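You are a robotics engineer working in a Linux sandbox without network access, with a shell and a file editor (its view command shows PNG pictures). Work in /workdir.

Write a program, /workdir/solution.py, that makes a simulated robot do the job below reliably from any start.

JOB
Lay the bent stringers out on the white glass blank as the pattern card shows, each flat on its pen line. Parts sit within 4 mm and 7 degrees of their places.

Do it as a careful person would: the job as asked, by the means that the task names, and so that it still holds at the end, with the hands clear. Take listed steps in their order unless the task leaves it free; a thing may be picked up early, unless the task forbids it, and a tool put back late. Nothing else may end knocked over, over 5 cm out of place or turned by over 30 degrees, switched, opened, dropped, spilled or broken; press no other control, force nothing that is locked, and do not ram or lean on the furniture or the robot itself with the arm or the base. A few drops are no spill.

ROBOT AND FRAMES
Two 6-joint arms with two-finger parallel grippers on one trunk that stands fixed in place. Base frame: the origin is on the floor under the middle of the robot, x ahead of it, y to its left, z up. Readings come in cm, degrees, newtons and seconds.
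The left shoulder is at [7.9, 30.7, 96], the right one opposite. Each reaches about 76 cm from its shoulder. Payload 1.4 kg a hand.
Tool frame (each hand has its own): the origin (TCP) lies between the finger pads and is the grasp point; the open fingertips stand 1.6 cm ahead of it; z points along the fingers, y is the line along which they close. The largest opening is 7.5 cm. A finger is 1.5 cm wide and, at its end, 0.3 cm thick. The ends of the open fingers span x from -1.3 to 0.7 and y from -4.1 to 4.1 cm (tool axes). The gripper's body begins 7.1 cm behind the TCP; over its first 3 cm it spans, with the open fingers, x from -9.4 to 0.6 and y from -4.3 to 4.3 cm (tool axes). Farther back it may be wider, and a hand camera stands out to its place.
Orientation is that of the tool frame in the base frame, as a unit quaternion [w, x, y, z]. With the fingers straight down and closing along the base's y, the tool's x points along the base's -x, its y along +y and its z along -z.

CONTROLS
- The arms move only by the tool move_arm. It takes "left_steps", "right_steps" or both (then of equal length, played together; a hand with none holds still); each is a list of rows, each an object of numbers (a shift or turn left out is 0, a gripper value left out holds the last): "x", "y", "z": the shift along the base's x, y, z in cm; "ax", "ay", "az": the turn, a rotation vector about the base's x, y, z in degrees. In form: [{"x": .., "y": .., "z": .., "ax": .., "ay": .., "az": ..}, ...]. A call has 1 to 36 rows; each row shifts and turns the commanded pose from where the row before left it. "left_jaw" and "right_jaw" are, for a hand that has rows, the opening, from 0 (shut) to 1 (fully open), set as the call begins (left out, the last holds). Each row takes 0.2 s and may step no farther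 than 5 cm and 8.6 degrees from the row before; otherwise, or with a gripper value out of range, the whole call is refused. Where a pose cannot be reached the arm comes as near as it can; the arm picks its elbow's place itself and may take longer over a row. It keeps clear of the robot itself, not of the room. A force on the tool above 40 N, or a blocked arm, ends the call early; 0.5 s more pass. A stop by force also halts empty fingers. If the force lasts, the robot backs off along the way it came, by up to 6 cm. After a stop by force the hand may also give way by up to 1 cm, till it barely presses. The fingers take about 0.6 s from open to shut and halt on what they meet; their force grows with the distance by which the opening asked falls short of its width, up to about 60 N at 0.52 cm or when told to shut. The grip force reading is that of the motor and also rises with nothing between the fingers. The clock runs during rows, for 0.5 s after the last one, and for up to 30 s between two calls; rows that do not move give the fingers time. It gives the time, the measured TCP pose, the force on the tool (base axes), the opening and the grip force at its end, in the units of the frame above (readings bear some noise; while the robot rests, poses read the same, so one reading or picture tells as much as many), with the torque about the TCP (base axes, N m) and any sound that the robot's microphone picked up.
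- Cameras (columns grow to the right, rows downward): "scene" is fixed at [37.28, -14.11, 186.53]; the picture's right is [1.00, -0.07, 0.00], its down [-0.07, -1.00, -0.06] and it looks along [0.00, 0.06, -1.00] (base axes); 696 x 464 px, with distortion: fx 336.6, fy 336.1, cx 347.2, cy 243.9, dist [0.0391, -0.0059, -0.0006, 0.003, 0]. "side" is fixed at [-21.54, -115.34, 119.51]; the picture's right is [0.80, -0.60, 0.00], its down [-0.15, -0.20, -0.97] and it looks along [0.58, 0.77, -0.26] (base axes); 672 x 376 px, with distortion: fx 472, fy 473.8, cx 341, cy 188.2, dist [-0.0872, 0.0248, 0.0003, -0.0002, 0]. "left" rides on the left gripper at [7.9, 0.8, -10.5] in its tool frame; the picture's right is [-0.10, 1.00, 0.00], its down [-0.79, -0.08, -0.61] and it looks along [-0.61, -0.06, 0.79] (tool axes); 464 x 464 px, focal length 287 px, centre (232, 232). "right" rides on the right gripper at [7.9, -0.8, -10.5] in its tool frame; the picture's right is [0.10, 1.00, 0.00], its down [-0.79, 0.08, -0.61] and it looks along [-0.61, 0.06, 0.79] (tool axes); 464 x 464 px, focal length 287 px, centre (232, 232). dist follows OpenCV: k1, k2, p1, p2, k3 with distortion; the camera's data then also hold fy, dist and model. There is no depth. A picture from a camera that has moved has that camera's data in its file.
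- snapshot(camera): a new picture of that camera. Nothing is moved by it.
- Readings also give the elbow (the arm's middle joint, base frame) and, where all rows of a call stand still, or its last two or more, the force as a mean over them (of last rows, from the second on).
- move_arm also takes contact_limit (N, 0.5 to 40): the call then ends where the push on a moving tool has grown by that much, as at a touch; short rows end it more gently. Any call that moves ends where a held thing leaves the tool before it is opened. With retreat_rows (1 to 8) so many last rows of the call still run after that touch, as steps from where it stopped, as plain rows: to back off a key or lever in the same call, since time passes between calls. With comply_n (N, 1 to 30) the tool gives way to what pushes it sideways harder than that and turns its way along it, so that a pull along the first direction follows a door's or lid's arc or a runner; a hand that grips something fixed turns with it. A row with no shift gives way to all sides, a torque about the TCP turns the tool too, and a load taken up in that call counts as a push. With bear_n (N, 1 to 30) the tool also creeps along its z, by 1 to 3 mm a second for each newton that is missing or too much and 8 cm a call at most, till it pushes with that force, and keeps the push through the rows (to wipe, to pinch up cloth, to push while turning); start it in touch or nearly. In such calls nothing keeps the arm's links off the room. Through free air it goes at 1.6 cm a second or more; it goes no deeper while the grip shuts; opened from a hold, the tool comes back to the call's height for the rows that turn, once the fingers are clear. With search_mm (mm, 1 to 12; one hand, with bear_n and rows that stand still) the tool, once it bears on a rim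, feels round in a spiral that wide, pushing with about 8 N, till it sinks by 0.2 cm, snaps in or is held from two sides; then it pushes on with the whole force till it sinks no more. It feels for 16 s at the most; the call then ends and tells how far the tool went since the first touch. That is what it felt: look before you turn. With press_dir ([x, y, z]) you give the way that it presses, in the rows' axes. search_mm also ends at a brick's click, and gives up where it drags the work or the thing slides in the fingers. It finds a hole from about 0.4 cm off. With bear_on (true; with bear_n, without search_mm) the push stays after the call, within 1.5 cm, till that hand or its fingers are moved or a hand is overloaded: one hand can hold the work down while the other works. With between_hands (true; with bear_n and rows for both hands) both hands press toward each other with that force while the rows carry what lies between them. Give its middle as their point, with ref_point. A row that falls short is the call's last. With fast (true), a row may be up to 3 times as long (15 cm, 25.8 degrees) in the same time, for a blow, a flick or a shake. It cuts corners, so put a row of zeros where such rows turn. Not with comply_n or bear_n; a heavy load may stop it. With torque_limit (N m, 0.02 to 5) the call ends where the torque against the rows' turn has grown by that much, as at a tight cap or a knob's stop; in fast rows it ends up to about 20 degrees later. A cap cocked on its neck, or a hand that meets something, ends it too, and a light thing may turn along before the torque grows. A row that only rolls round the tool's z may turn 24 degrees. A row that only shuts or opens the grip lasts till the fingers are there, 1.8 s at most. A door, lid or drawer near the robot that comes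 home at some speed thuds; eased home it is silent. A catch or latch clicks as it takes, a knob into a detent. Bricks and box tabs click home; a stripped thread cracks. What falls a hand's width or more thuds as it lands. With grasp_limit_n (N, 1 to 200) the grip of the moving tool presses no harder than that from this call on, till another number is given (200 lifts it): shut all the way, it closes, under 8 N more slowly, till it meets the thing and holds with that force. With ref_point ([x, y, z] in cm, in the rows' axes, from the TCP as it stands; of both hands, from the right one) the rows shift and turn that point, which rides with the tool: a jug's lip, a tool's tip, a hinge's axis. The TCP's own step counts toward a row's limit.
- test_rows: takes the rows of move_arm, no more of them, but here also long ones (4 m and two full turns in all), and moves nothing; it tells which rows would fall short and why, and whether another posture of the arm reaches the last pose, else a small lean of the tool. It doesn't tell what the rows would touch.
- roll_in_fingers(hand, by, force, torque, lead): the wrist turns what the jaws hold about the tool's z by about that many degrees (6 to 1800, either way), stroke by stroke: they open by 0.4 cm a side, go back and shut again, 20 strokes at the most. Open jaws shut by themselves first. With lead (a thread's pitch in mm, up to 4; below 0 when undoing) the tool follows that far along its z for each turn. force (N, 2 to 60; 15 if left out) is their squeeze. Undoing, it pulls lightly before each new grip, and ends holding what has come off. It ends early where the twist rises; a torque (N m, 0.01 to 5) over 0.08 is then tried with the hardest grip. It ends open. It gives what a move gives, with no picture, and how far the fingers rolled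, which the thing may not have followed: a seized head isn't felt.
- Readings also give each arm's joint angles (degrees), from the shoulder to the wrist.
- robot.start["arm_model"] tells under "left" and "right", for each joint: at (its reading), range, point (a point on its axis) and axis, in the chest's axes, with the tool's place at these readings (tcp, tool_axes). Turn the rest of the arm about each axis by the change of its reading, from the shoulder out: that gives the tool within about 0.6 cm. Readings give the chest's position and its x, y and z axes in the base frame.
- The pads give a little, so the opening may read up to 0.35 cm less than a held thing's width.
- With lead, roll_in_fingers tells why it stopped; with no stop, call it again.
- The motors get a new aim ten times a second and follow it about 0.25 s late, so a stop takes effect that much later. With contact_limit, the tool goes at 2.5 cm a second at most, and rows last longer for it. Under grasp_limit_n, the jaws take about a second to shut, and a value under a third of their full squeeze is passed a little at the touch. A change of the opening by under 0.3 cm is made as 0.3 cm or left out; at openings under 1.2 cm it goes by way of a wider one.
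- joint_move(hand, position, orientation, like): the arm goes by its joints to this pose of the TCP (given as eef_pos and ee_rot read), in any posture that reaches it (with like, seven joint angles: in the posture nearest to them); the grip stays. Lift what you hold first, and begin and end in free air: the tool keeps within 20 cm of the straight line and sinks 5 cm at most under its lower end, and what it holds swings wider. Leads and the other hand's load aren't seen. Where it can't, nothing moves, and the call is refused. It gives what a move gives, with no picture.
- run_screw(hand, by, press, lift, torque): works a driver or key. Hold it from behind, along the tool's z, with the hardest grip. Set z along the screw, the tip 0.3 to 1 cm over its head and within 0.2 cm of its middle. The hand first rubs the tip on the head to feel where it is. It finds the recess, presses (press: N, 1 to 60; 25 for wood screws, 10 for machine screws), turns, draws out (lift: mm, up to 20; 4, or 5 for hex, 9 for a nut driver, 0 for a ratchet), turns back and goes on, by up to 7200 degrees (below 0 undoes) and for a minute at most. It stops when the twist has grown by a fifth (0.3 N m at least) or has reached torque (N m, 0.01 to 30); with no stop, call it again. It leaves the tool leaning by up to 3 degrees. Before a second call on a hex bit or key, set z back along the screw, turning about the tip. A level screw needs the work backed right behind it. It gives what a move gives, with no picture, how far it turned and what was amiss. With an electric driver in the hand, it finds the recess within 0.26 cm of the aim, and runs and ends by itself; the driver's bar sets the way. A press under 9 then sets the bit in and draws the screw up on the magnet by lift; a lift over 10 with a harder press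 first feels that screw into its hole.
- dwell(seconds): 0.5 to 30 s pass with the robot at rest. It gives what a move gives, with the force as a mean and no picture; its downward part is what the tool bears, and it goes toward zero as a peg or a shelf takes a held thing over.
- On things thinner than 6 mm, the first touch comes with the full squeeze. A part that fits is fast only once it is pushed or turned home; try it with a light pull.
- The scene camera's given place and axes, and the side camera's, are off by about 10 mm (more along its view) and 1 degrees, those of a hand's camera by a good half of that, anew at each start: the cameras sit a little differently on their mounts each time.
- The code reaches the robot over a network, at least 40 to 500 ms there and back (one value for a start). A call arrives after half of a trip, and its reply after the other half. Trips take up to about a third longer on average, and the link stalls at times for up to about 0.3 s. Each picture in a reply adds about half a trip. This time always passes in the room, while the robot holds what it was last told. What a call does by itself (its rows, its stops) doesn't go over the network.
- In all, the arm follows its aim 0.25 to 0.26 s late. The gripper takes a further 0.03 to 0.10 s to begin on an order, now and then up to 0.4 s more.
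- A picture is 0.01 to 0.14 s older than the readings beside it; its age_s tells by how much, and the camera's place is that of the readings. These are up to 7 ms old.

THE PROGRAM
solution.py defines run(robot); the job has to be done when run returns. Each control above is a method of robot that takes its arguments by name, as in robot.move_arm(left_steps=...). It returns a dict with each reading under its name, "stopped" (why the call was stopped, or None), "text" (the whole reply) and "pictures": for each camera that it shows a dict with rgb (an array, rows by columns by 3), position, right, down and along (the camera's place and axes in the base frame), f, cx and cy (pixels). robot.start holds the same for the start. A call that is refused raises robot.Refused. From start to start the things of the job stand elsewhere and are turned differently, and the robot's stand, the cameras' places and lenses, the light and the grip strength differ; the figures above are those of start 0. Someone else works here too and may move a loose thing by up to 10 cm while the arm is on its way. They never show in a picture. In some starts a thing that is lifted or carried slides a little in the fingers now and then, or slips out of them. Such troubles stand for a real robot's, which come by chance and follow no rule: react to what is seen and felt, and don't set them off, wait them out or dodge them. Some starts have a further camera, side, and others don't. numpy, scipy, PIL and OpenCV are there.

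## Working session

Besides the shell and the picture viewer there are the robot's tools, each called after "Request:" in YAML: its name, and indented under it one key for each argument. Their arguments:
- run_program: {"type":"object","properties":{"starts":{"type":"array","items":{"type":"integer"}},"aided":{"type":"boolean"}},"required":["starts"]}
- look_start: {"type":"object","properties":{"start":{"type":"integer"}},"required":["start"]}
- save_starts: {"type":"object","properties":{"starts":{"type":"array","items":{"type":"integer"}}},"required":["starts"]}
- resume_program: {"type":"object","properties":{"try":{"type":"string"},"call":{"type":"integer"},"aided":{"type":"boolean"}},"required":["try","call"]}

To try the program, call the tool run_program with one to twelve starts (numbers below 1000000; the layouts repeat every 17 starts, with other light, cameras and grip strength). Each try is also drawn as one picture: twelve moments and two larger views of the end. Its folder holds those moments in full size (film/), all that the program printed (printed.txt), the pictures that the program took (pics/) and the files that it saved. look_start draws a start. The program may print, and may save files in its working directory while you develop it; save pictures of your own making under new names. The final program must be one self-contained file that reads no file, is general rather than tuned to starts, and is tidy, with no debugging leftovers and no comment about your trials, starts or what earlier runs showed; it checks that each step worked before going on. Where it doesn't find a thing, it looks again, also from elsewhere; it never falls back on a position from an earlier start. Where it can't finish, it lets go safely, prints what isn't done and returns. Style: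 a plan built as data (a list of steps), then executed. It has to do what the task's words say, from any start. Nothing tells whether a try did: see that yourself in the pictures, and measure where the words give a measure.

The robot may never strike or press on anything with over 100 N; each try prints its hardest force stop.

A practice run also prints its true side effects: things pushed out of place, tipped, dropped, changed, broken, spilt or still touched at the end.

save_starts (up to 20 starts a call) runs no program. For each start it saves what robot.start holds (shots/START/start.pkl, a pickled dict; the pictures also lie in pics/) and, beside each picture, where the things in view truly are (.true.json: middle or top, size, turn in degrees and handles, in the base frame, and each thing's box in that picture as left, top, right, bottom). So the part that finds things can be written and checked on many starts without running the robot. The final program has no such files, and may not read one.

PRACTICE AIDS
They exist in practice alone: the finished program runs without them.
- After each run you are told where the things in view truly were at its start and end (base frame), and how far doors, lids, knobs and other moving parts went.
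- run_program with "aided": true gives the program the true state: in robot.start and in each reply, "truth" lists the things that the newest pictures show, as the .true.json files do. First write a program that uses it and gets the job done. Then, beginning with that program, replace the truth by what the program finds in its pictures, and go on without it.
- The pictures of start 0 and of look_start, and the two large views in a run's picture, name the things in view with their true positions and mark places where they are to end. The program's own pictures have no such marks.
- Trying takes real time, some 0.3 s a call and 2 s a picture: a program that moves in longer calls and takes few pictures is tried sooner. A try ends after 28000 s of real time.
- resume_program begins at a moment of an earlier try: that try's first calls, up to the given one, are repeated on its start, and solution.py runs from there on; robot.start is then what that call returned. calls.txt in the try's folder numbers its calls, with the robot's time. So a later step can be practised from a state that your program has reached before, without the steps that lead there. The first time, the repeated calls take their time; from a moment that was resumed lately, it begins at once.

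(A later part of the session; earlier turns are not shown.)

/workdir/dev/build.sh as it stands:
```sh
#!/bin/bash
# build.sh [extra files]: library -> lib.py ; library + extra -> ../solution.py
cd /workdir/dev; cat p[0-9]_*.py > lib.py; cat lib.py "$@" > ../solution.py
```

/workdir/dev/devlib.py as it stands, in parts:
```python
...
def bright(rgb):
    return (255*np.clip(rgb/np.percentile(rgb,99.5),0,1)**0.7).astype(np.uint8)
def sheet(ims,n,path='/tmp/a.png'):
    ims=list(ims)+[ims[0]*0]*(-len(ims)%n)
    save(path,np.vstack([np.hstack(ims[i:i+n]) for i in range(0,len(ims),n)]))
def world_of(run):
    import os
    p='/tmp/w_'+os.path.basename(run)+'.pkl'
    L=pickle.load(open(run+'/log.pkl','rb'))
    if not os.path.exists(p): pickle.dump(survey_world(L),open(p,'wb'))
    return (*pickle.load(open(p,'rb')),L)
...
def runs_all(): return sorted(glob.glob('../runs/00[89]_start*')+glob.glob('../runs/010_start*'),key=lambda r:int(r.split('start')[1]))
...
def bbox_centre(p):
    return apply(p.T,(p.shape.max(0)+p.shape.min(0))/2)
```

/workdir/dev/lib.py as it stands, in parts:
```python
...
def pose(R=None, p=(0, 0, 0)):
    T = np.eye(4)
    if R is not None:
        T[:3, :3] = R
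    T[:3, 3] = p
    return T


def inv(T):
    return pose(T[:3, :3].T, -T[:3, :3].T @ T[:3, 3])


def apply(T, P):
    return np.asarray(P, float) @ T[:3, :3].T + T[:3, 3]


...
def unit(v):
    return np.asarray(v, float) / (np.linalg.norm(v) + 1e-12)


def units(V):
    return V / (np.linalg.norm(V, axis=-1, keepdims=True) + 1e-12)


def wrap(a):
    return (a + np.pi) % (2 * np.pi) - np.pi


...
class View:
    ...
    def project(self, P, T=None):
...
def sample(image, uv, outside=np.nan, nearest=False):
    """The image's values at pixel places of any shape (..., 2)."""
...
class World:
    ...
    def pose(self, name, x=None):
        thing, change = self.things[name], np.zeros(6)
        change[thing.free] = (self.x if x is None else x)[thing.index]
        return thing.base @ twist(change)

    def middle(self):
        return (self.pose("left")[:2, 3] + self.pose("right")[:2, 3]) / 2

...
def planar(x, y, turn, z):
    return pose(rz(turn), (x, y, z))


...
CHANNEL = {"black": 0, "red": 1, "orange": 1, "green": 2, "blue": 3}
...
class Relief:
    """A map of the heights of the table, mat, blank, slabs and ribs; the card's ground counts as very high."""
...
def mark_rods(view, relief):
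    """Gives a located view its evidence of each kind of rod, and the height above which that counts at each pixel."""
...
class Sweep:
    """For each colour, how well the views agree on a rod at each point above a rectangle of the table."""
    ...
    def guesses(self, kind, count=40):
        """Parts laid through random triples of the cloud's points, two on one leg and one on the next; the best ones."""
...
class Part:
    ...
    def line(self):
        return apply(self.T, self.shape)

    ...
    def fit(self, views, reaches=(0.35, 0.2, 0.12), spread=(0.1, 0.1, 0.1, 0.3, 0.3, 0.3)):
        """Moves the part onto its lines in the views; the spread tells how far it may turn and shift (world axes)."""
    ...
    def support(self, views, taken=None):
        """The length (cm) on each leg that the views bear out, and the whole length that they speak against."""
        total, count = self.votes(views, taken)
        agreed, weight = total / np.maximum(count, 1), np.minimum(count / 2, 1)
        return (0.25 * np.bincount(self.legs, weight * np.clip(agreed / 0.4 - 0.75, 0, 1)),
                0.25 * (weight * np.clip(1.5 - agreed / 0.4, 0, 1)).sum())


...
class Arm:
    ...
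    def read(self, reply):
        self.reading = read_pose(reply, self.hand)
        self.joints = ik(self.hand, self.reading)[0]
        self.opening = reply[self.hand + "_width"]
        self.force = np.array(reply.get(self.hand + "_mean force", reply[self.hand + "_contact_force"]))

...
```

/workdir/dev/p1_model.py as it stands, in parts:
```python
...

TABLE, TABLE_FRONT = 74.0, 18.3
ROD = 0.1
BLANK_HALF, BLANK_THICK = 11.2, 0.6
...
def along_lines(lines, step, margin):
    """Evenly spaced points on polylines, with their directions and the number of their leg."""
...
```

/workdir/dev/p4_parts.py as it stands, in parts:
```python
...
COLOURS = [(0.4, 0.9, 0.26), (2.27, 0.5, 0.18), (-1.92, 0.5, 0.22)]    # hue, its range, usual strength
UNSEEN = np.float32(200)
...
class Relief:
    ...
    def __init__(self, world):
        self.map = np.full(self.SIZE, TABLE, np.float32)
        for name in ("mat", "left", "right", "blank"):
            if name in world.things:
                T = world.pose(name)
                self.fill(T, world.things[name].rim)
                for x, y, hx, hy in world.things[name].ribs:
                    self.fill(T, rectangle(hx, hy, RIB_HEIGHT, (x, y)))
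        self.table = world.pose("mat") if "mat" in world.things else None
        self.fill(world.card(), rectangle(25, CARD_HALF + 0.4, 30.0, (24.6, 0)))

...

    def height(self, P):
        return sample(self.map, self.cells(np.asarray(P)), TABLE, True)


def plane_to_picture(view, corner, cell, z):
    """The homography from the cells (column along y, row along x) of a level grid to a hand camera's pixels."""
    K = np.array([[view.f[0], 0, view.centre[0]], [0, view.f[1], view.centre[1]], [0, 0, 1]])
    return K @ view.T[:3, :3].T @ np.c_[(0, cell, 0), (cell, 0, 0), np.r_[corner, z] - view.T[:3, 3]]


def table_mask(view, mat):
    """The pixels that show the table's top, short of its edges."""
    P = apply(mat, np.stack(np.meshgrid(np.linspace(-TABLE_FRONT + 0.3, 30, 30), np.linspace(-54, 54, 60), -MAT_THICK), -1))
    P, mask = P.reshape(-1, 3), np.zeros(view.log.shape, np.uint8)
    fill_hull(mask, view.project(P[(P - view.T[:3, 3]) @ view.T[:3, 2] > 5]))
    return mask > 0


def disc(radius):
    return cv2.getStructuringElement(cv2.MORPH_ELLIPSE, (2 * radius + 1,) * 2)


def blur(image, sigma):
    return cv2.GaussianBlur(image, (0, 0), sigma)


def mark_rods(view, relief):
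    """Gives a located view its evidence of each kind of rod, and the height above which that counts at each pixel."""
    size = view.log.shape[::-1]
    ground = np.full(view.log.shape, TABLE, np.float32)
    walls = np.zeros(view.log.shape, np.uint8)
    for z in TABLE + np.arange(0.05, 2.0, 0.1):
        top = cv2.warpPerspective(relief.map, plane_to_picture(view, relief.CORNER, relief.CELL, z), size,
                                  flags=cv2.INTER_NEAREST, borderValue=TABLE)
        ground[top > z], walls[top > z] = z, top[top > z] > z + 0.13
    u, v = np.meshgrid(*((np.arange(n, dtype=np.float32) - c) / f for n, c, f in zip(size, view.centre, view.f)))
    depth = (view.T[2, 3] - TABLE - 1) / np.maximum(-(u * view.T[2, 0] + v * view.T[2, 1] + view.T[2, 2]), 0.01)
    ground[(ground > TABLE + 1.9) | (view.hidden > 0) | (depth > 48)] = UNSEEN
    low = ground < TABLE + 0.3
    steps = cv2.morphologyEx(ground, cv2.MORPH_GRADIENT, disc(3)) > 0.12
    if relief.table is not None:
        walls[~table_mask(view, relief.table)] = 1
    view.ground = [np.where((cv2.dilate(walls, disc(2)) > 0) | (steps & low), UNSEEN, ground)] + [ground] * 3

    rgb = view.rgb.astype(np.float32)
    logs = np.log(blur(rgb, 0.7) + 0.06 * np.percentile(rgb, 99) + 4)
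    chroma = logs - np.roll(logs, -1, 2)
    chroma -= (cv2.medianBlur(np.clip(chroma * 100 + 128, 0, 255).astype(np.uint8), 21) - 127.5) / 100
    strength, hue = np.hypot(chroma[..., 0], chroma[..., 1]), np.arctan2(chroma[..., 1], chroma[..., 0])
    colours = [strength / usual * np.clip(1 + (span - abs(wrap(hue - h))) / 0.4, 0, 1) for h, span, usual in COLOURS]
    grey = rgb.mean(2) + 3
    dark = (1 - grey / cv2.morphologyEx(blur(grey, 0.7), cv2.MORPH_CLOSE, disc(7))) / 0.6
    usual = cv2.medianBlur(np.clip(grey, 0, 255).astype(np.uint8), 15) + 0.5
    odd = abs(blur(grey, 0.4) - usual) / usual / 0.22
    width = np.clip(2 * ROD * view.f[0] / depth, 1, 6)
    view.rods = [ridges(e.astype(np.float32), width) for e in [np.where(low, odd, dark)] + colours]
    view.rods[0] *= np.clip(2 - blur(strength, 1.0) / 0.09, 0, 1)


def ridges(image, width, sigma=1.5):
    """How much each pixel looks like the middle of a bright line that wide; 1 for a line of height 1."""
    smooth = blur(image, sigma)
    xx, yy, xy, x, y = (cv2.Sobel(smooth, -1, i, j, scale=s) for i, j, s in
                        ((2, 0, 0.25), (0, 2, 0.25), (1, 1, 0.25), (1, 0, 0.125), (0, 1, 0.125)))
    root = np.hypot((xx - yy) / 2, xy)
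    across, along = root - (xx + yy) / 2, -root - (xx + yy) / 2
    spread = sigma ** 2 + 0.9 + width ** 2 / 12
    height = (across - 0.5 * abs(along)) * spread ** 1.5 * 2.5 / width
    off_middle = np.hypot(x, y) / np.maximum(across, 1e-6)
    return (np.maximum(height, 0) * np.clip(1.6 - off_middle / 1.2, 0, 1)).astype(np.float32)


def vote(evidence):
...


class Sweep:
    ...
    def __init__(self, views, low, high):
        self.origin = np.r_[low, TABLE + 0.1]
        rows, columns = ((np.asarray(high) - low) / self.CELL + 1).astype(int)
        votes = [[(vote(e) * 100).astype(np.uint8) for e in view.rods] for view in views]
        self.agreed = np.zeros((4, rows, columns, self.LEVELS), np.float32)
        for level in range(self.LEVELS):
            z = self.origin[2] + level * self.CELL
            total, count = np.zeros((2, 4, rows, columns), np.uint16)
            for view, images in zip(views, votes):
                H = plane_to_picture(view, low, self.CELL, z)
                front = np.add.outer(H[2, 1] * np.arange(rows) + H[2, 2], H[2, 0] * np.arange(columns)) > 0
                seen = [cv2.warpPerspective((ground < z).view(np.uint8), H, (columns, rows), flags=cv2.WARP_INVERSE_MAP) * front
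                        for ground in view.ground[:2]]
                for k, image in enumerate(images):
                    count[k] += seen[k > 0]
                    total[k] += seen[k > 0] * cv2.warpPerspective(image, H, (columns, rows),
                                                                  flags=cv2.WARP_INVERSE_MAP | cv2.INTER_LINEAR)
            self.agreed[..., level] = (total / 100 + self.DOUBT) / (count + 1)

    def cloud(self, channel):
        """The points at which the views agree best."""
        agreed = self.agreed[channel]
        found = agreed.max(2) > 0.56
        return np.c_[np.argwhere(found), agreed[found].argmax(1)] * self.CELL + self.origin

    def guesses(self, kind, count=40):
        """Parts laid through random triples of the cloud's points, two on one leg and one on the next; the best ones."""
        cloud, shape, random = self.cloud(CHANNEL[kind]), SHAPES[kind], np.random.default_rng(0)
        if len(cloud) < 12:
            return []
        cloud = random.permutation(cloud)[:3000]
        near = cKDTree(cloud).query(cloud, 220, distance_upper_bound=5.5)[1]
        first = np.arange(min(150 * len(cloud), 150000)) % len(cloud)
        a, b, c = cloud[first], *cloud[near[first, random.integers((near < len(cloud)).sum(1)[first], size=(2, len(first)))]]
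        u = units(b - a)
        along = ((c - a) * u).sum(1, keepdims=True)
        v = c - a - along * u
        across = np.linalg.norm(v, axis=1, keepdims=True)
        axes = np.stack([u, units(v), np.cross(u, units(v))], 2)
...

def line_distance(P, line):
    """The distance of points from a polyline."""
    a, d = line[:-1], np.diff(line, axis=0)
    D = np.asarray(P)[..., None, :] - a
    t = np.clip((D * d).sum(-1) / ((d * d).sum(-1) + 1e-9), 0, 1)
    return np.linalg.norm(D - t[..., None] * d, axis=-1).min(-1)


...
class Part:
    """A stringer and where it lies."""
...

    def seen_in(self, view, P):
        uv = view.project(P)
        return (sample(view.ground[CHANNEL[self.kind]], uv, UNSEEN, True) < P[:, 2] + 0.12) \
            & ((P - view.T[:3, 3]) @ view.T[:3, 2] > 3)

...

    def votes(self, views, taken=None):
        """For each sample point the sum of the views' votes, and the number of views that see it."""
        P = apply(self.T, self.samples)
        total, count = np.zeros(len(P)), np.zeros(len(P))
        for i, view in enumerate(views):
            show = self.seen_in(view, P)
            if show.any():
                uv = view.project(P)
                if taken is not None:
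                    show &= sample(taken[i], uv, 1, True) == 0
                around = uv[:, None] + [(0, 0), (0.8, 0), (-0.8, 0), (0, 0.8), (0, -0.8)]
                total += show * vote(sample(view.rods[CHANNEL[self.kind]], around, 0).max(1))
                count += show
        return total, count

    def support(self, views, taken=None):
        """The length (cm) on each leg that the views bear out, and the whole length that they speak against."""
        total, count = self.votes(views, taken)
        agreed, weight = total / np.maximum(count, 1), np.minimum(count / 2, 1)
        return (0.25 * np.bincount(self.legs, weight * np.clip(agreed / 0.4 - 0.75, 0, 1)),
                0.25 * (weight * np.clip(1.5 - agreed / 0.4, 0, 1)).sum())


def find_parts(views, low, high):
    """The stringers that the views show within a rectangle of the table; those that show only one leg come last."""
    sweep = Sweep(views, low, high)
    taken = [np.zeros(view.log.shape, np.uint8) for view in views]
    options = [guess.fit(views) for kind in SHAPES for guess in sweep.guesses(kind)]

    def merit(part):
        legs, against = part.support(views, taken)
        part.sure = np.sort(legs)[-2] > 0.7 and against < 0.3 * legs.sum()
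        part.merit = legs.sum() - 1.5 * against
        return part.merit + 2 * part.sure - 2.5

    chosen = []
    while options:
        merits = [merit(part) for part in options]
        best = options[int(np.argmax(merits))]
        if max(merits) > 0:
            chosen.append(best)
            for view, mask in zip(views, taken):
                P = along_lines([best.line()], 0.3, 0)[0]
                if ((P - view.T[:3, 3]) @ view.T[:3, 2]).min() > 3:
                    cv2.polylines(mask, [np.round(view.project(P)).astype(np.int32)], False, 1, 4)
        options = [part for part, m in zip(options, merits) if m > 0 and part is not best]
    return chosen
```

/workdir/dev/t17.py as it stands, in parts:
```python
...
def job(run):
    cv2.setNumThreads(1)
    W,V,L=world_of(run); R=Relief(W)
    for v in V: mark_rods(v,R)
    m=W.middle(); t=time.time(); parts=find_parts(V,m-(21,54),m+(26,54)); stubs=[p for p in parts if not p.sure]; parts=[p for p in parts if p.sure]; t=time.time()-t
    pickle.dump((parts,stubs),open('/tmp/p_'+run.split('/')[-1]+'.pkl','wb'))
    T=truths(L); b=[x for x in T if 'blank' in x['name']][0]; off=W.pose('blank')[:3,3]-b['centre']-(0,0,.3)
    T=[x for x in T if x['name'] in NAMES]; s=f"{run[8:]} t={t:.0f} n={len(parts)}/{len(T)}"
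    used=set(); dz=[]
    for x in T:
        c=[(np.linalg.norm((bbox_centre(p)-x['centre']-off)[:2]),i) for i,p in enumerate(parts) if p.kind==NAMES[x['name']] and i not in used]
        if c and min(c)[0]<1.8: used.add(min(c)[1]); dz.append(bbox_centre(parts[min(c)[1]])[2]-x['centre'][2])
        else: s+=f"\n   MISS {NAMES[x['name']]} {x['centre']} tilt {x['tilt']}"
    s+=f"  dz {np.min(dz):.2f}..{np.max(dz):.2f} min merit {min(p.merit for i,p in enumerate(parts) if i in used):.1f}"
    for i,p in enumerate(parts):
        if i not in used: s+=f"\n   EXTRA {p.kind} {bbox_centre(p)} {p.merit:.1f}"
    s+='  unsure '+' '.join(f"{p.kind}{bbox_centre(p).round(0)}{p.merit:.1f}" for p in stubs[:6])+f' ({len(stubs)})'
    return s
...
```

```bash
cd /workdir/dev && export OMP_NUM_THREADS=1 OPENBLAS_NUM_THREADS=1; cat > t32.py <<'E'
from devlib import *
def inspect(V,c,kind,half=6.5,n=3):
    c=np.array(c); k=CHANNEL[kind]; S=Sweep(V,c[:2]-half,c[:2]+half); G=[g.fit(V) for g in S.guesses(kind)]
    sup=[g.support(V) for g in G]; o=np.argsort([-(l.sum()-1.5*a) for l,a in sup])
    for i in o[:3]: print('  ',i,bbox_centre(G[i]),sup[i][0],round(sup[i][1],1))
    vs=[v for v in V if sample(v.hidden,v.project(c[None]),1,True)[0]==0 and (c-v.T[:3,3])@v.T[:3,2]>3]
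    vs.sort(key=lambda v:np.linalg.norm(v.T[:3,3]-c)); print(len(vs),[round(np.linalg.norm(v.T[:3,3]-c)) for v in vs])
    g=(np.arange(170)+.5)/170*2*half-half; X,Y=np.meshgrid(g,g,indexing='ij'); ims=[]
    for v in (vs*4)[:n]:
        uv=v.project(c+np.stack([X,Y,X*0],-1)); e=np.dstack([(sample(v.rods[k],uv,0).clip(0,1)*255).astype(np.uint8)]*3)
        e[sample(v.ground[k],uv,200,True)>c[2]+.1,0]=120; ims+=[bright(sample(v.rgb,uv,0)),e]
    m=cv2.resize(np.dstack([(S.agreed[k].max(2)*255).clip(0,255).astype(np.uint8)]*3),(170,170)); m2=m.copy()
    for i,col in zip(o[:2],((255,0,0),(0,255,0))): cv2.polylines(m2,[np.round((G[i].line()[:,1::-1]-c[1::-1]+half)/2/half*170).astype(np.int32)],False,col)
    return ims+[m,m2]
if __name__=='__main__':
    rows=[]
    for s,c,k in eval(sys.argv[1]):
        W,V,L=world_of([r for r in runs_all() if r.endswith('start'+str(s))][0]); R=Relief(W)
        for v in V: mark_rods(v,R)
        print(s,k); rows+=inspect(V,c,k)
    sheet(rows,8)
E
python t32.py "[(0,(51,-46,75.5),'red'),(5,(41.5,10.8,75),'black'),(5,(46.4,-38.3,75.8),'blue'),(11,(52.6,-42.7,75.8),'blue'),(14,(41.8,5.6,74.5),'black'),(15,(19.4,13.7,74.5),'black'),(3,(24,-49,74.1),'black')]"
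```

```text
0 red
   0 [ 49.89 -46.18  75.25] [3.55 3.81] 0.2
   1 [ 57.18 -40.5   75.15] [1.97 3.28] 0.8
9 [21, 24, 25, 26, 31, 32, 34, 43, 52]
5 black
   0 [39.57  5.74 74.63] [3.88 6.25] 0.3
   3 [39.58  5.74 74.49] [3.8  6.25] 0.4
   1 [39.94  5.76 73.34] [6.25 0.38] 0.0
10 [24, 27, 28, 28, 29, 31, 32, 33, 34, 46]
5 blue
   1 [ 51.28 -37.62  75.79] [1.96 1.96 2.   2.  ] 0.0
   0 [ 46.53 -38.23  75.82] [1.92 1.96 1.95 1.94] 0.0
   3 [ 51.08 -36.03  75.8 ] [1.96 2.   2.   0.  ] 2.0
8 [23, 24, 25, 28, 29, 31, 37, 52]
11 blue
   0 [ 57.38 -43.01  75.84] [2. 2. 2. 2.] 0.0
   1 [ 52.6  -42.68  75.86] [1.88 2.   2.   2.  ] 0.1
   2 [ 57.49 -41.41  75.84] [0. 2. 2. 2.] 2.0
6 [21, 22, 22, 28, 32, 54]
14 black
   3 [41.66  5.54 74.56] [5.29 6.1 ] 0.3
   0 [41.66  5.54 74.58] [5.07 5.98] 0.3
   4 [41.73  5.52 74.12] [6.21 3.15] 0.8
7 [24, 24, 26, 26, 30, 32, 43]
15 black
7 [22, 29, 29, 30, 30, 31, 32]
3 black
   4 [ 21.1  -48.85  76.97] [3.04 0.45] 0.4
   17 [ 21.29 -49.38  75.26] [0.4  3.04] 0.5
   23 [ 21.26 -49.19  75.69] [0.43 3.  ] 0.5
5 [27, 27, 30, 36, 54]
```

View /tmp/a.png

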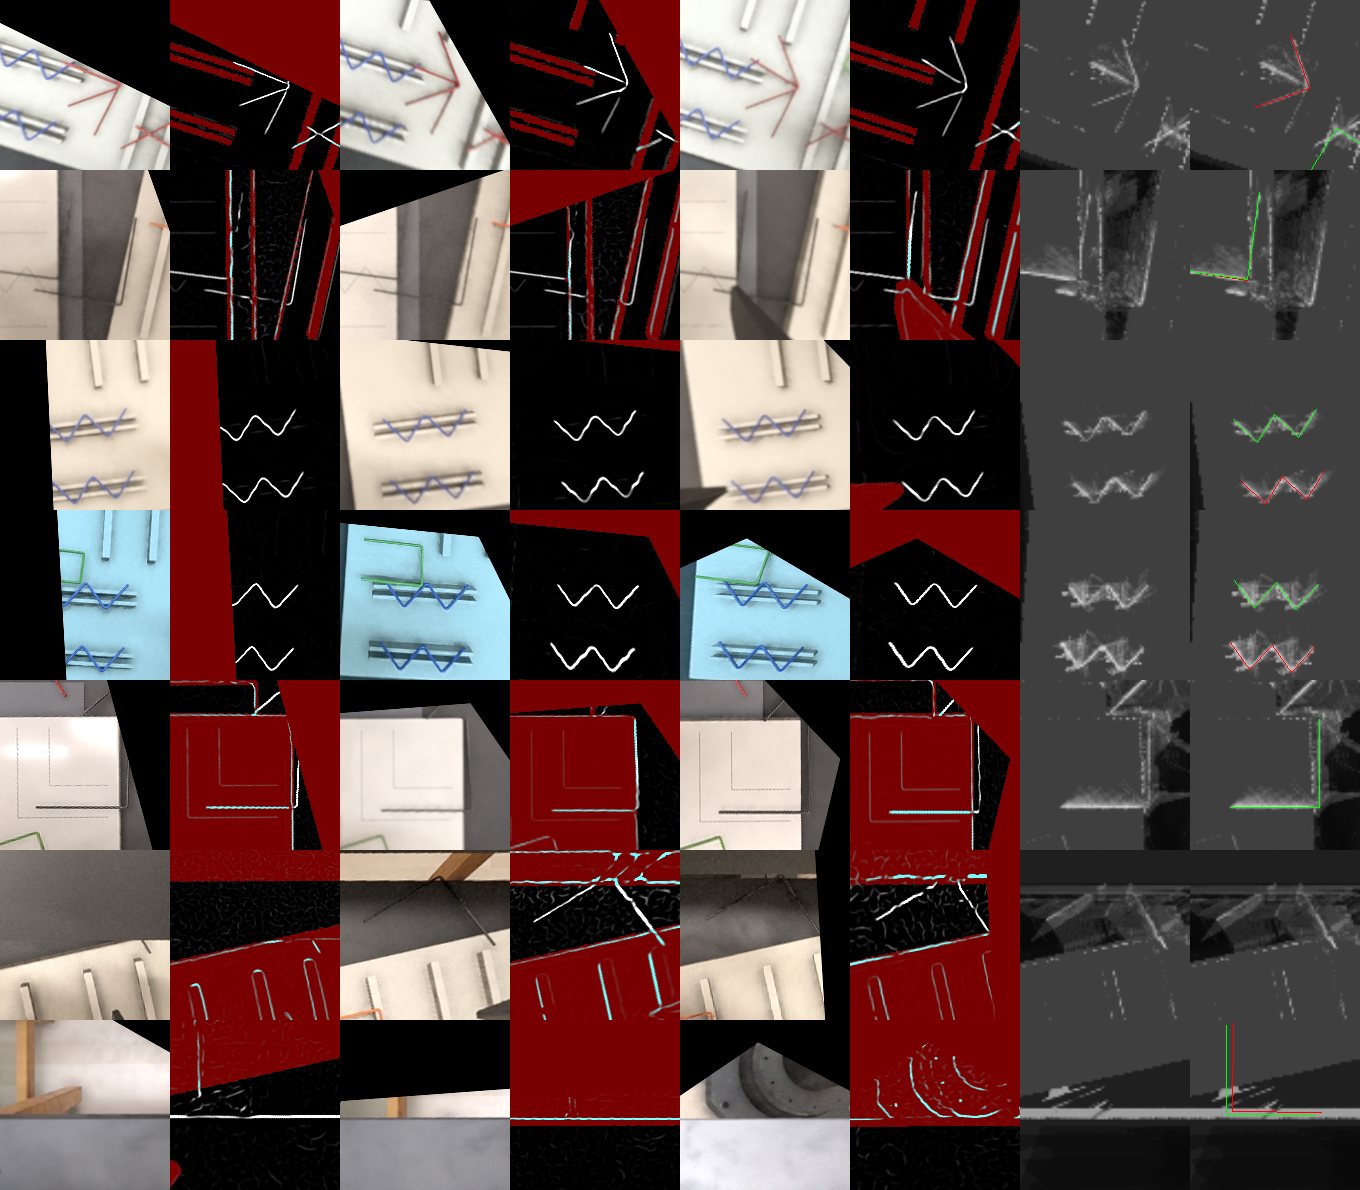

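```bash
cd /workdir/dev && python - <<'E'
s=open('p4_parts.py').read()
a=s.index("def table_mask"); b=s.index("def disc(")
s=s[:a]+s[b:]
a=s.index("def mark_rods"); b=s.index("def ridges")
s=s[:a]+'''def mark_rods(view, relief):
    """Gives a located view, for each colour and pixel, its evidence of a rod, how much that counts, and above what height."""
    size = view.log.shape[::-1]
    ground = np.full(view.log.shape, TABLE, np.float32)
    walls = np.zeros(view.log.shape, np.uint8)
    for z in TABLE + np.arange(0.05, 3.0, 0.1):
        top = cv2.warpPerspective(relief.map, plane_to_picture(view, relief.CORNER, relief.CELL, z), size,
                                  flags=cv2.INTER_NEAREST, borderValue=TABLE)
        ground[top > z], walls[top > z] = z, top[top > z] > z + 0.13
    u, v = np.meshgrid(*((np.arange(n) - c) / f for n, c, f in zip(size, view.centre, view.f)))
    rays = np.dstack([u, v, np.ones_like(u)]) @ view.T[:3, :3].T
    depth = (view.T[2, 3] - TABLE) / np.maximum(-rays[..., 2], 0.01)
    x, y, _ = apply(inv(relief.table), view.T[:3, 3] + rays * depth[..., None]).transpose(2, 0, 1)
    ground[(ground > TABLE + 2.9) | (view.hidden > 0) | (depth > 46) | (abs(y) > TABLE_HALF)] = UNSEEN
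    low = ground < TABLE + 0.3
    steps = cv2.morphologyEx(ground, cv2.MORPH_GRADIENT, disc(3)) > 0.12
    walls[x < 0.3 - TABLE_FRONT] = 1
    view.ground = [np.where((cv2.dilate(walls, disc(2)) > 0) | (steps & low), UNSEEN, ground)] + [ground] * 3

    rgb = view.rgb.astype(np.float32)
    logs = np.log(blur(rgb, 0.7) + 0.06 * np.percentile(rgb, 99) + 4)
    chroma = logs - np.roll(logs, -1, 2)
    chroma -= (cv2.medianBlur(np.clip(chroma * 100 + 128, 0, 255).astype(np.uint8), 21) - 127.5) / 100
    strength, hue = np.hypot(chroma[..., 0], chroma[..., 1]), np.arctan2(chroma[..., 1], chroma[..., 0])
    colours = [strength / usual * np.clip(1 + (span - abs(wrap(hue - h))) / 0.4, 0, 1) for h, span, usual in COLOURS]
    grey = rgb.mean(2) + 3
    dark = (1 - grey / cv2.morphologyEx(blur(grey, 0.7), cv2.MORPH_CLOSE, disc(7))) / 0.6
    usual = cv2.medianBlur(np.clip(grey, 0, 255).astype(np.uint8), 15) + 0.5
    odd = abs(blur(grey, 0.4) - usual) / usual / 0.22
    width = np.clip(2 * ROD * view.f[0] / (depth - 1), 1, 6)
    view.rods = [ridges(e.astype(np.float32), width) for e in [np.where(low, odd, dark)] + colours]
    view.rods[0] *= np.clip(2 - blur(strength, 1.0) / 0.09, 0, 1)
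    near = np.clip(1.7 - depth / 40, 0, 1)
    votes = [cv2.dilate(vote(e), disc(1)) for e in view.rods]
    view.yes = [(100 * near * v).astype(np.uint8) for v in votes]
    view.say = [(100 * near * (1 - 0.55 * low * (1 - votes[0]))).astype(np.uint8)] + [(100 * near).astype(np.uint8)] * 3


'''+s[b:]
s=s.replace('''        self.table = world.pose("mat") if "mat" in world.things else None
''','''        self.table = world.pose("mat") if "mat" in world.things else planar(*world.middle() - (4, 0), 0, TABLE)
''')
a=s.index("        votes = [[(vote(e)"); b=s.index("    def cloud")
s=s[:a]+'''        self.agreed = np.zeros((4, rows, columns, self.LEVELS), np.float32)
        for level in range(self.LEVELS):
            z = self.origin[2] + level * self.CELL
            sums = np.zeros((6, rows, columns), np.uint16)
            for view in views:
                H = plane_to_picture(view, low, self.CELL, z)
                front = np.add.outer(H[2, 1] * np.arange(rows) + H[2, 2], H[2, 0] * np.arange(columns)) > 0
                seen = [ground < z for ground in view.ground[:2]]
                for total, image, k in zip(sums, view.yes + view.say[:2], (0, 1, 1, 1, 0, 1)):
                    total += front * cv2.warpPerspective(image * seen[k], H, (columns, rows),
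                                                         flags=cv2.WARP_INVERSE_MAP | cv2.INTER_LINEAR)
            self.agreed[..., level] = (sums[:4] / 100 + self.DOUBT) / (sums[[4, 5, 5, 5]] / 100 + 1)

'''+s[b:]
a=s.index("        cloud = random.permutation"); b=s.index("def line_distance")
s=s[:a]+'''        anchors = random.permutation(cloud)[:2500]
        near = cKDTree(anchors).query(anchors, 260, distance_upper_bound=5.5)[1]
        agreed = np.pad(self.agreed[CHANNEL[kind]], 1, constant_values=self.DOUBT)
        samples = along_lines([shape], 0.3, 0.2)[0]
        scores, poses = np.zeros(len(anchors)), np.tile(np.eye(4), (len(anchors), 1, 1))
        bends = list(itertools.product(range(1, len(shape) - 1), (1, -1)))
        for k, order in bends * (120 // len(bends)):
            x, leg = unit(shape[k + order] - shape[k]), unit(shape[k - order] - shape[k])
            y = unit(leg - (leg @ x) * x)
            b, c = anchors[near[np.arange(len(near)), random.integers((near < len(near)).sum(1), size=(2, len(near)))]] - anchors
            u = units(b)
            v = c - (c * u).sum(1, keepdims=True) * u
            along = (c * u).sum(1) - np.linalg.norm(v, axis=1) * (leg @ x) / (leg @ y)
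            u, along = u * np.sign(-along)[:, None], -abs(along)
            T = np.tile(np.eye(4), (len(u), 1, 1))
            T[:, :3] = np.stack([u, units(v), np.cross(u, units(v)), anchors + u * along[:, None]], 2)
            some = np.flatnonzero((np.linalg.norm(b, axis=1) > 1) & (np.linalg.norm(v, axis=1) > 0.8) & (abs(T[:, 2, 2]) > 0.6))
            T = T[some] @ inv(pose(np.c_[x, y, np.cross(x, y)], shape[k]))
            cells = np.round((T[:, :3, :3] @ samples.T + T[:, :3, 3:] - self.origin[:, None]) / self.CELL).astype(int) + 1
            score = agreed[tuple(np.clip(cells[:, i], 0, agreed.shape[i] - 1) for i in range(3))].mean(1)
            better = score > scores[some]
            scores[some[better]], poses[some[better]] = score[better], T[better]
        left, parts = np.argsort(-scores)[:(scores > 0.42).sum()], []
        P = samples[::2] @ poses[:, :3, :3].transpose(0, 2, 1) + poses[:, None, :3, 3]
        while len(left) and len(parts) < count:
            parts.append(Part(kind, poses[left[0]]))
            left = left[line_distance(P[left], parts[-1].line()).max(1) > 0.9]
        return parts


'''+s[b:]
a=s.index("    def votes(self"); b=s.index("    def support")
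s=s[:a]+'''    def votes(self, views, taken=None):
        """For each sample point the views' votes for a rod, and all their votes."""
        P, k = apply(self.T, self.samples), CHANNEL[self.kind]
        sums = np.zeros((2, len(P)))
        for i, view in enumerate(views):
            show = self.seen_in(view, P)
            if show.any():
                uv = view.project(P)
                if taken is not None:
                    show &= sample(taken[i], uv, 1, True) == 0
                sums += [show * sample(image, uv, 0) / 100 for image in (view.yes[k], view.say[k])]
        return sums

'''+s[b:]
s=s.replace("weight = total / np.maximum(count, 1), np.minimum(count / 2, 1)","weight = total / (count + 1e-6), np.minimum(count / min(len(views), 1.6), 1)")
s=s.replace("def find_parts(views, low, high):","def find_parts(views, relief, low, high):")
s=s.replace('''for guess in sweep.guesses(kind)]
''','''for guess in sweep.guesses(kind)]
    options = [part for part in options if part.rests_on(relief)]
''')
s=s.replace('''    def seen_in(self, view, P):''','''    def rests_on(self, relief):
        """Whether the part could lie so: on top of things or under the blank, neither sunk nor afloat."""
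        P = along_lines([self.line()], 0.2, 0)[0]
        gaps = P[:, 2] - ROD - relief.height(P)
        return P[:, 2].min() > TABLE - 0.9 and gaps.min() < 0.9 and np.percentile(P[:, 2] - relief.height(P, relief.fixed), 20) > -0.3

    def seen_in(self, view, P):''')
s=s.replace('''            if name in world.things:
                T = world.pose(name)
''','''            self.fixed = self.map.copy()
            if name in world.things:
                T = world.pose(name)
''')
s=s.replace('''    def height(self, P):
        return sample(self.map, self''','''    def height(self, P, heights=None):
        return sample(self.map if heights is None else heights, self''')
open('p4_parts.py','w').write(s)
s=open('p1_model.py').read()
s=s.replace("TABLE, TABLE_FRONT = 74.0, 18.3\n","TABLE, TABLE_FRONT, TABLE_HALF = 74.0, 18.3, 54.5\n"); open('p1_model.py','w').write(s)
s=open('t17.py').read()
s=s.replace("find_parts(V,m","find_parts(V,R,m")
open('t17.py','w').write(s)
E
export OMP_NUM_THREADS=1 OPENBLAS_NUM_THREADS=1; ./build.sh; python t17.py
```

```text
009_start0 t=9 n=14/14  dz -0.04..0.16 min merit 6.7  unsure  (0)
009_start1 t=9 n=12/12  dz -0.00..0.25 min merit 7.7  unsure  (0)
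009_start2 t=10 n=13/12  dz -0.02..0.13 min merit 7.8
   EXTRA black [ 54.38 -26.02  75.03] 4.9  unsure  (0)
009_start3 t=9 n=14/14  dz -0.05..0.14 min merit 7.2  unsure  (0)
009_start4 t=10 n=14/14  dz -0.10..0.20 min merit 7.8  unsure  (0)
009_start5 t=9 n=14/14  dz -0.02..0.20 min merit 6.6  unsure  (0)
009_start6 t=10 n=14/14  dz -0.08..2.54 min merit 7.8  unsure black[34. 37. 74.]4.3 (1)
009_start7 t=10 n=15/14  dz -0.26..0.18 min merit 7.7
   EXTRA black [ 65.87 -35.6   76.12] 8.4  unsure  (0)
008_start8 t=9 n=11/11  dz -0.11..0.14 min merit 7.5  unsure  (0)
010_start9 t=9 n=13/13  dz -0.04..0.29 min merit 5.7  unsure  (0)
010_start10 t=8 n=13/13  dz -0.05..0.17 min merit 7.3  unsure  (0)
010_start11 t=9 n=15/14  dz -0.07..0.12 min merit 6.9
   EXTRA black [ 76.8  -44.4   75.61] 12.4  unsure  (0)
010_start12 t=9 n=16/14  dz -0.08..0.11 min merit 7.8
   EXTRA black [ 41.54 -30.65  74.98] 6.4
   EXTRA black [ 26.54 -31.03  74.91] 5.8  unsure  (0)
008_start13 t=9 n=14/14  dz -0.02..0.24 min merit 7.6  unsure  (0)
010_start14 t=9 n=14/14  dz -0.02..0.40 min merit 6.2  unsure  (0)
010_start15 t=9 n=14/14  dz -0.05..0.13 min merit 7.8  unsure  (0)
010_start16 t=7 n=14/14  dz -0.04..0.22 min merit 7.7  unsure  (0)
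```

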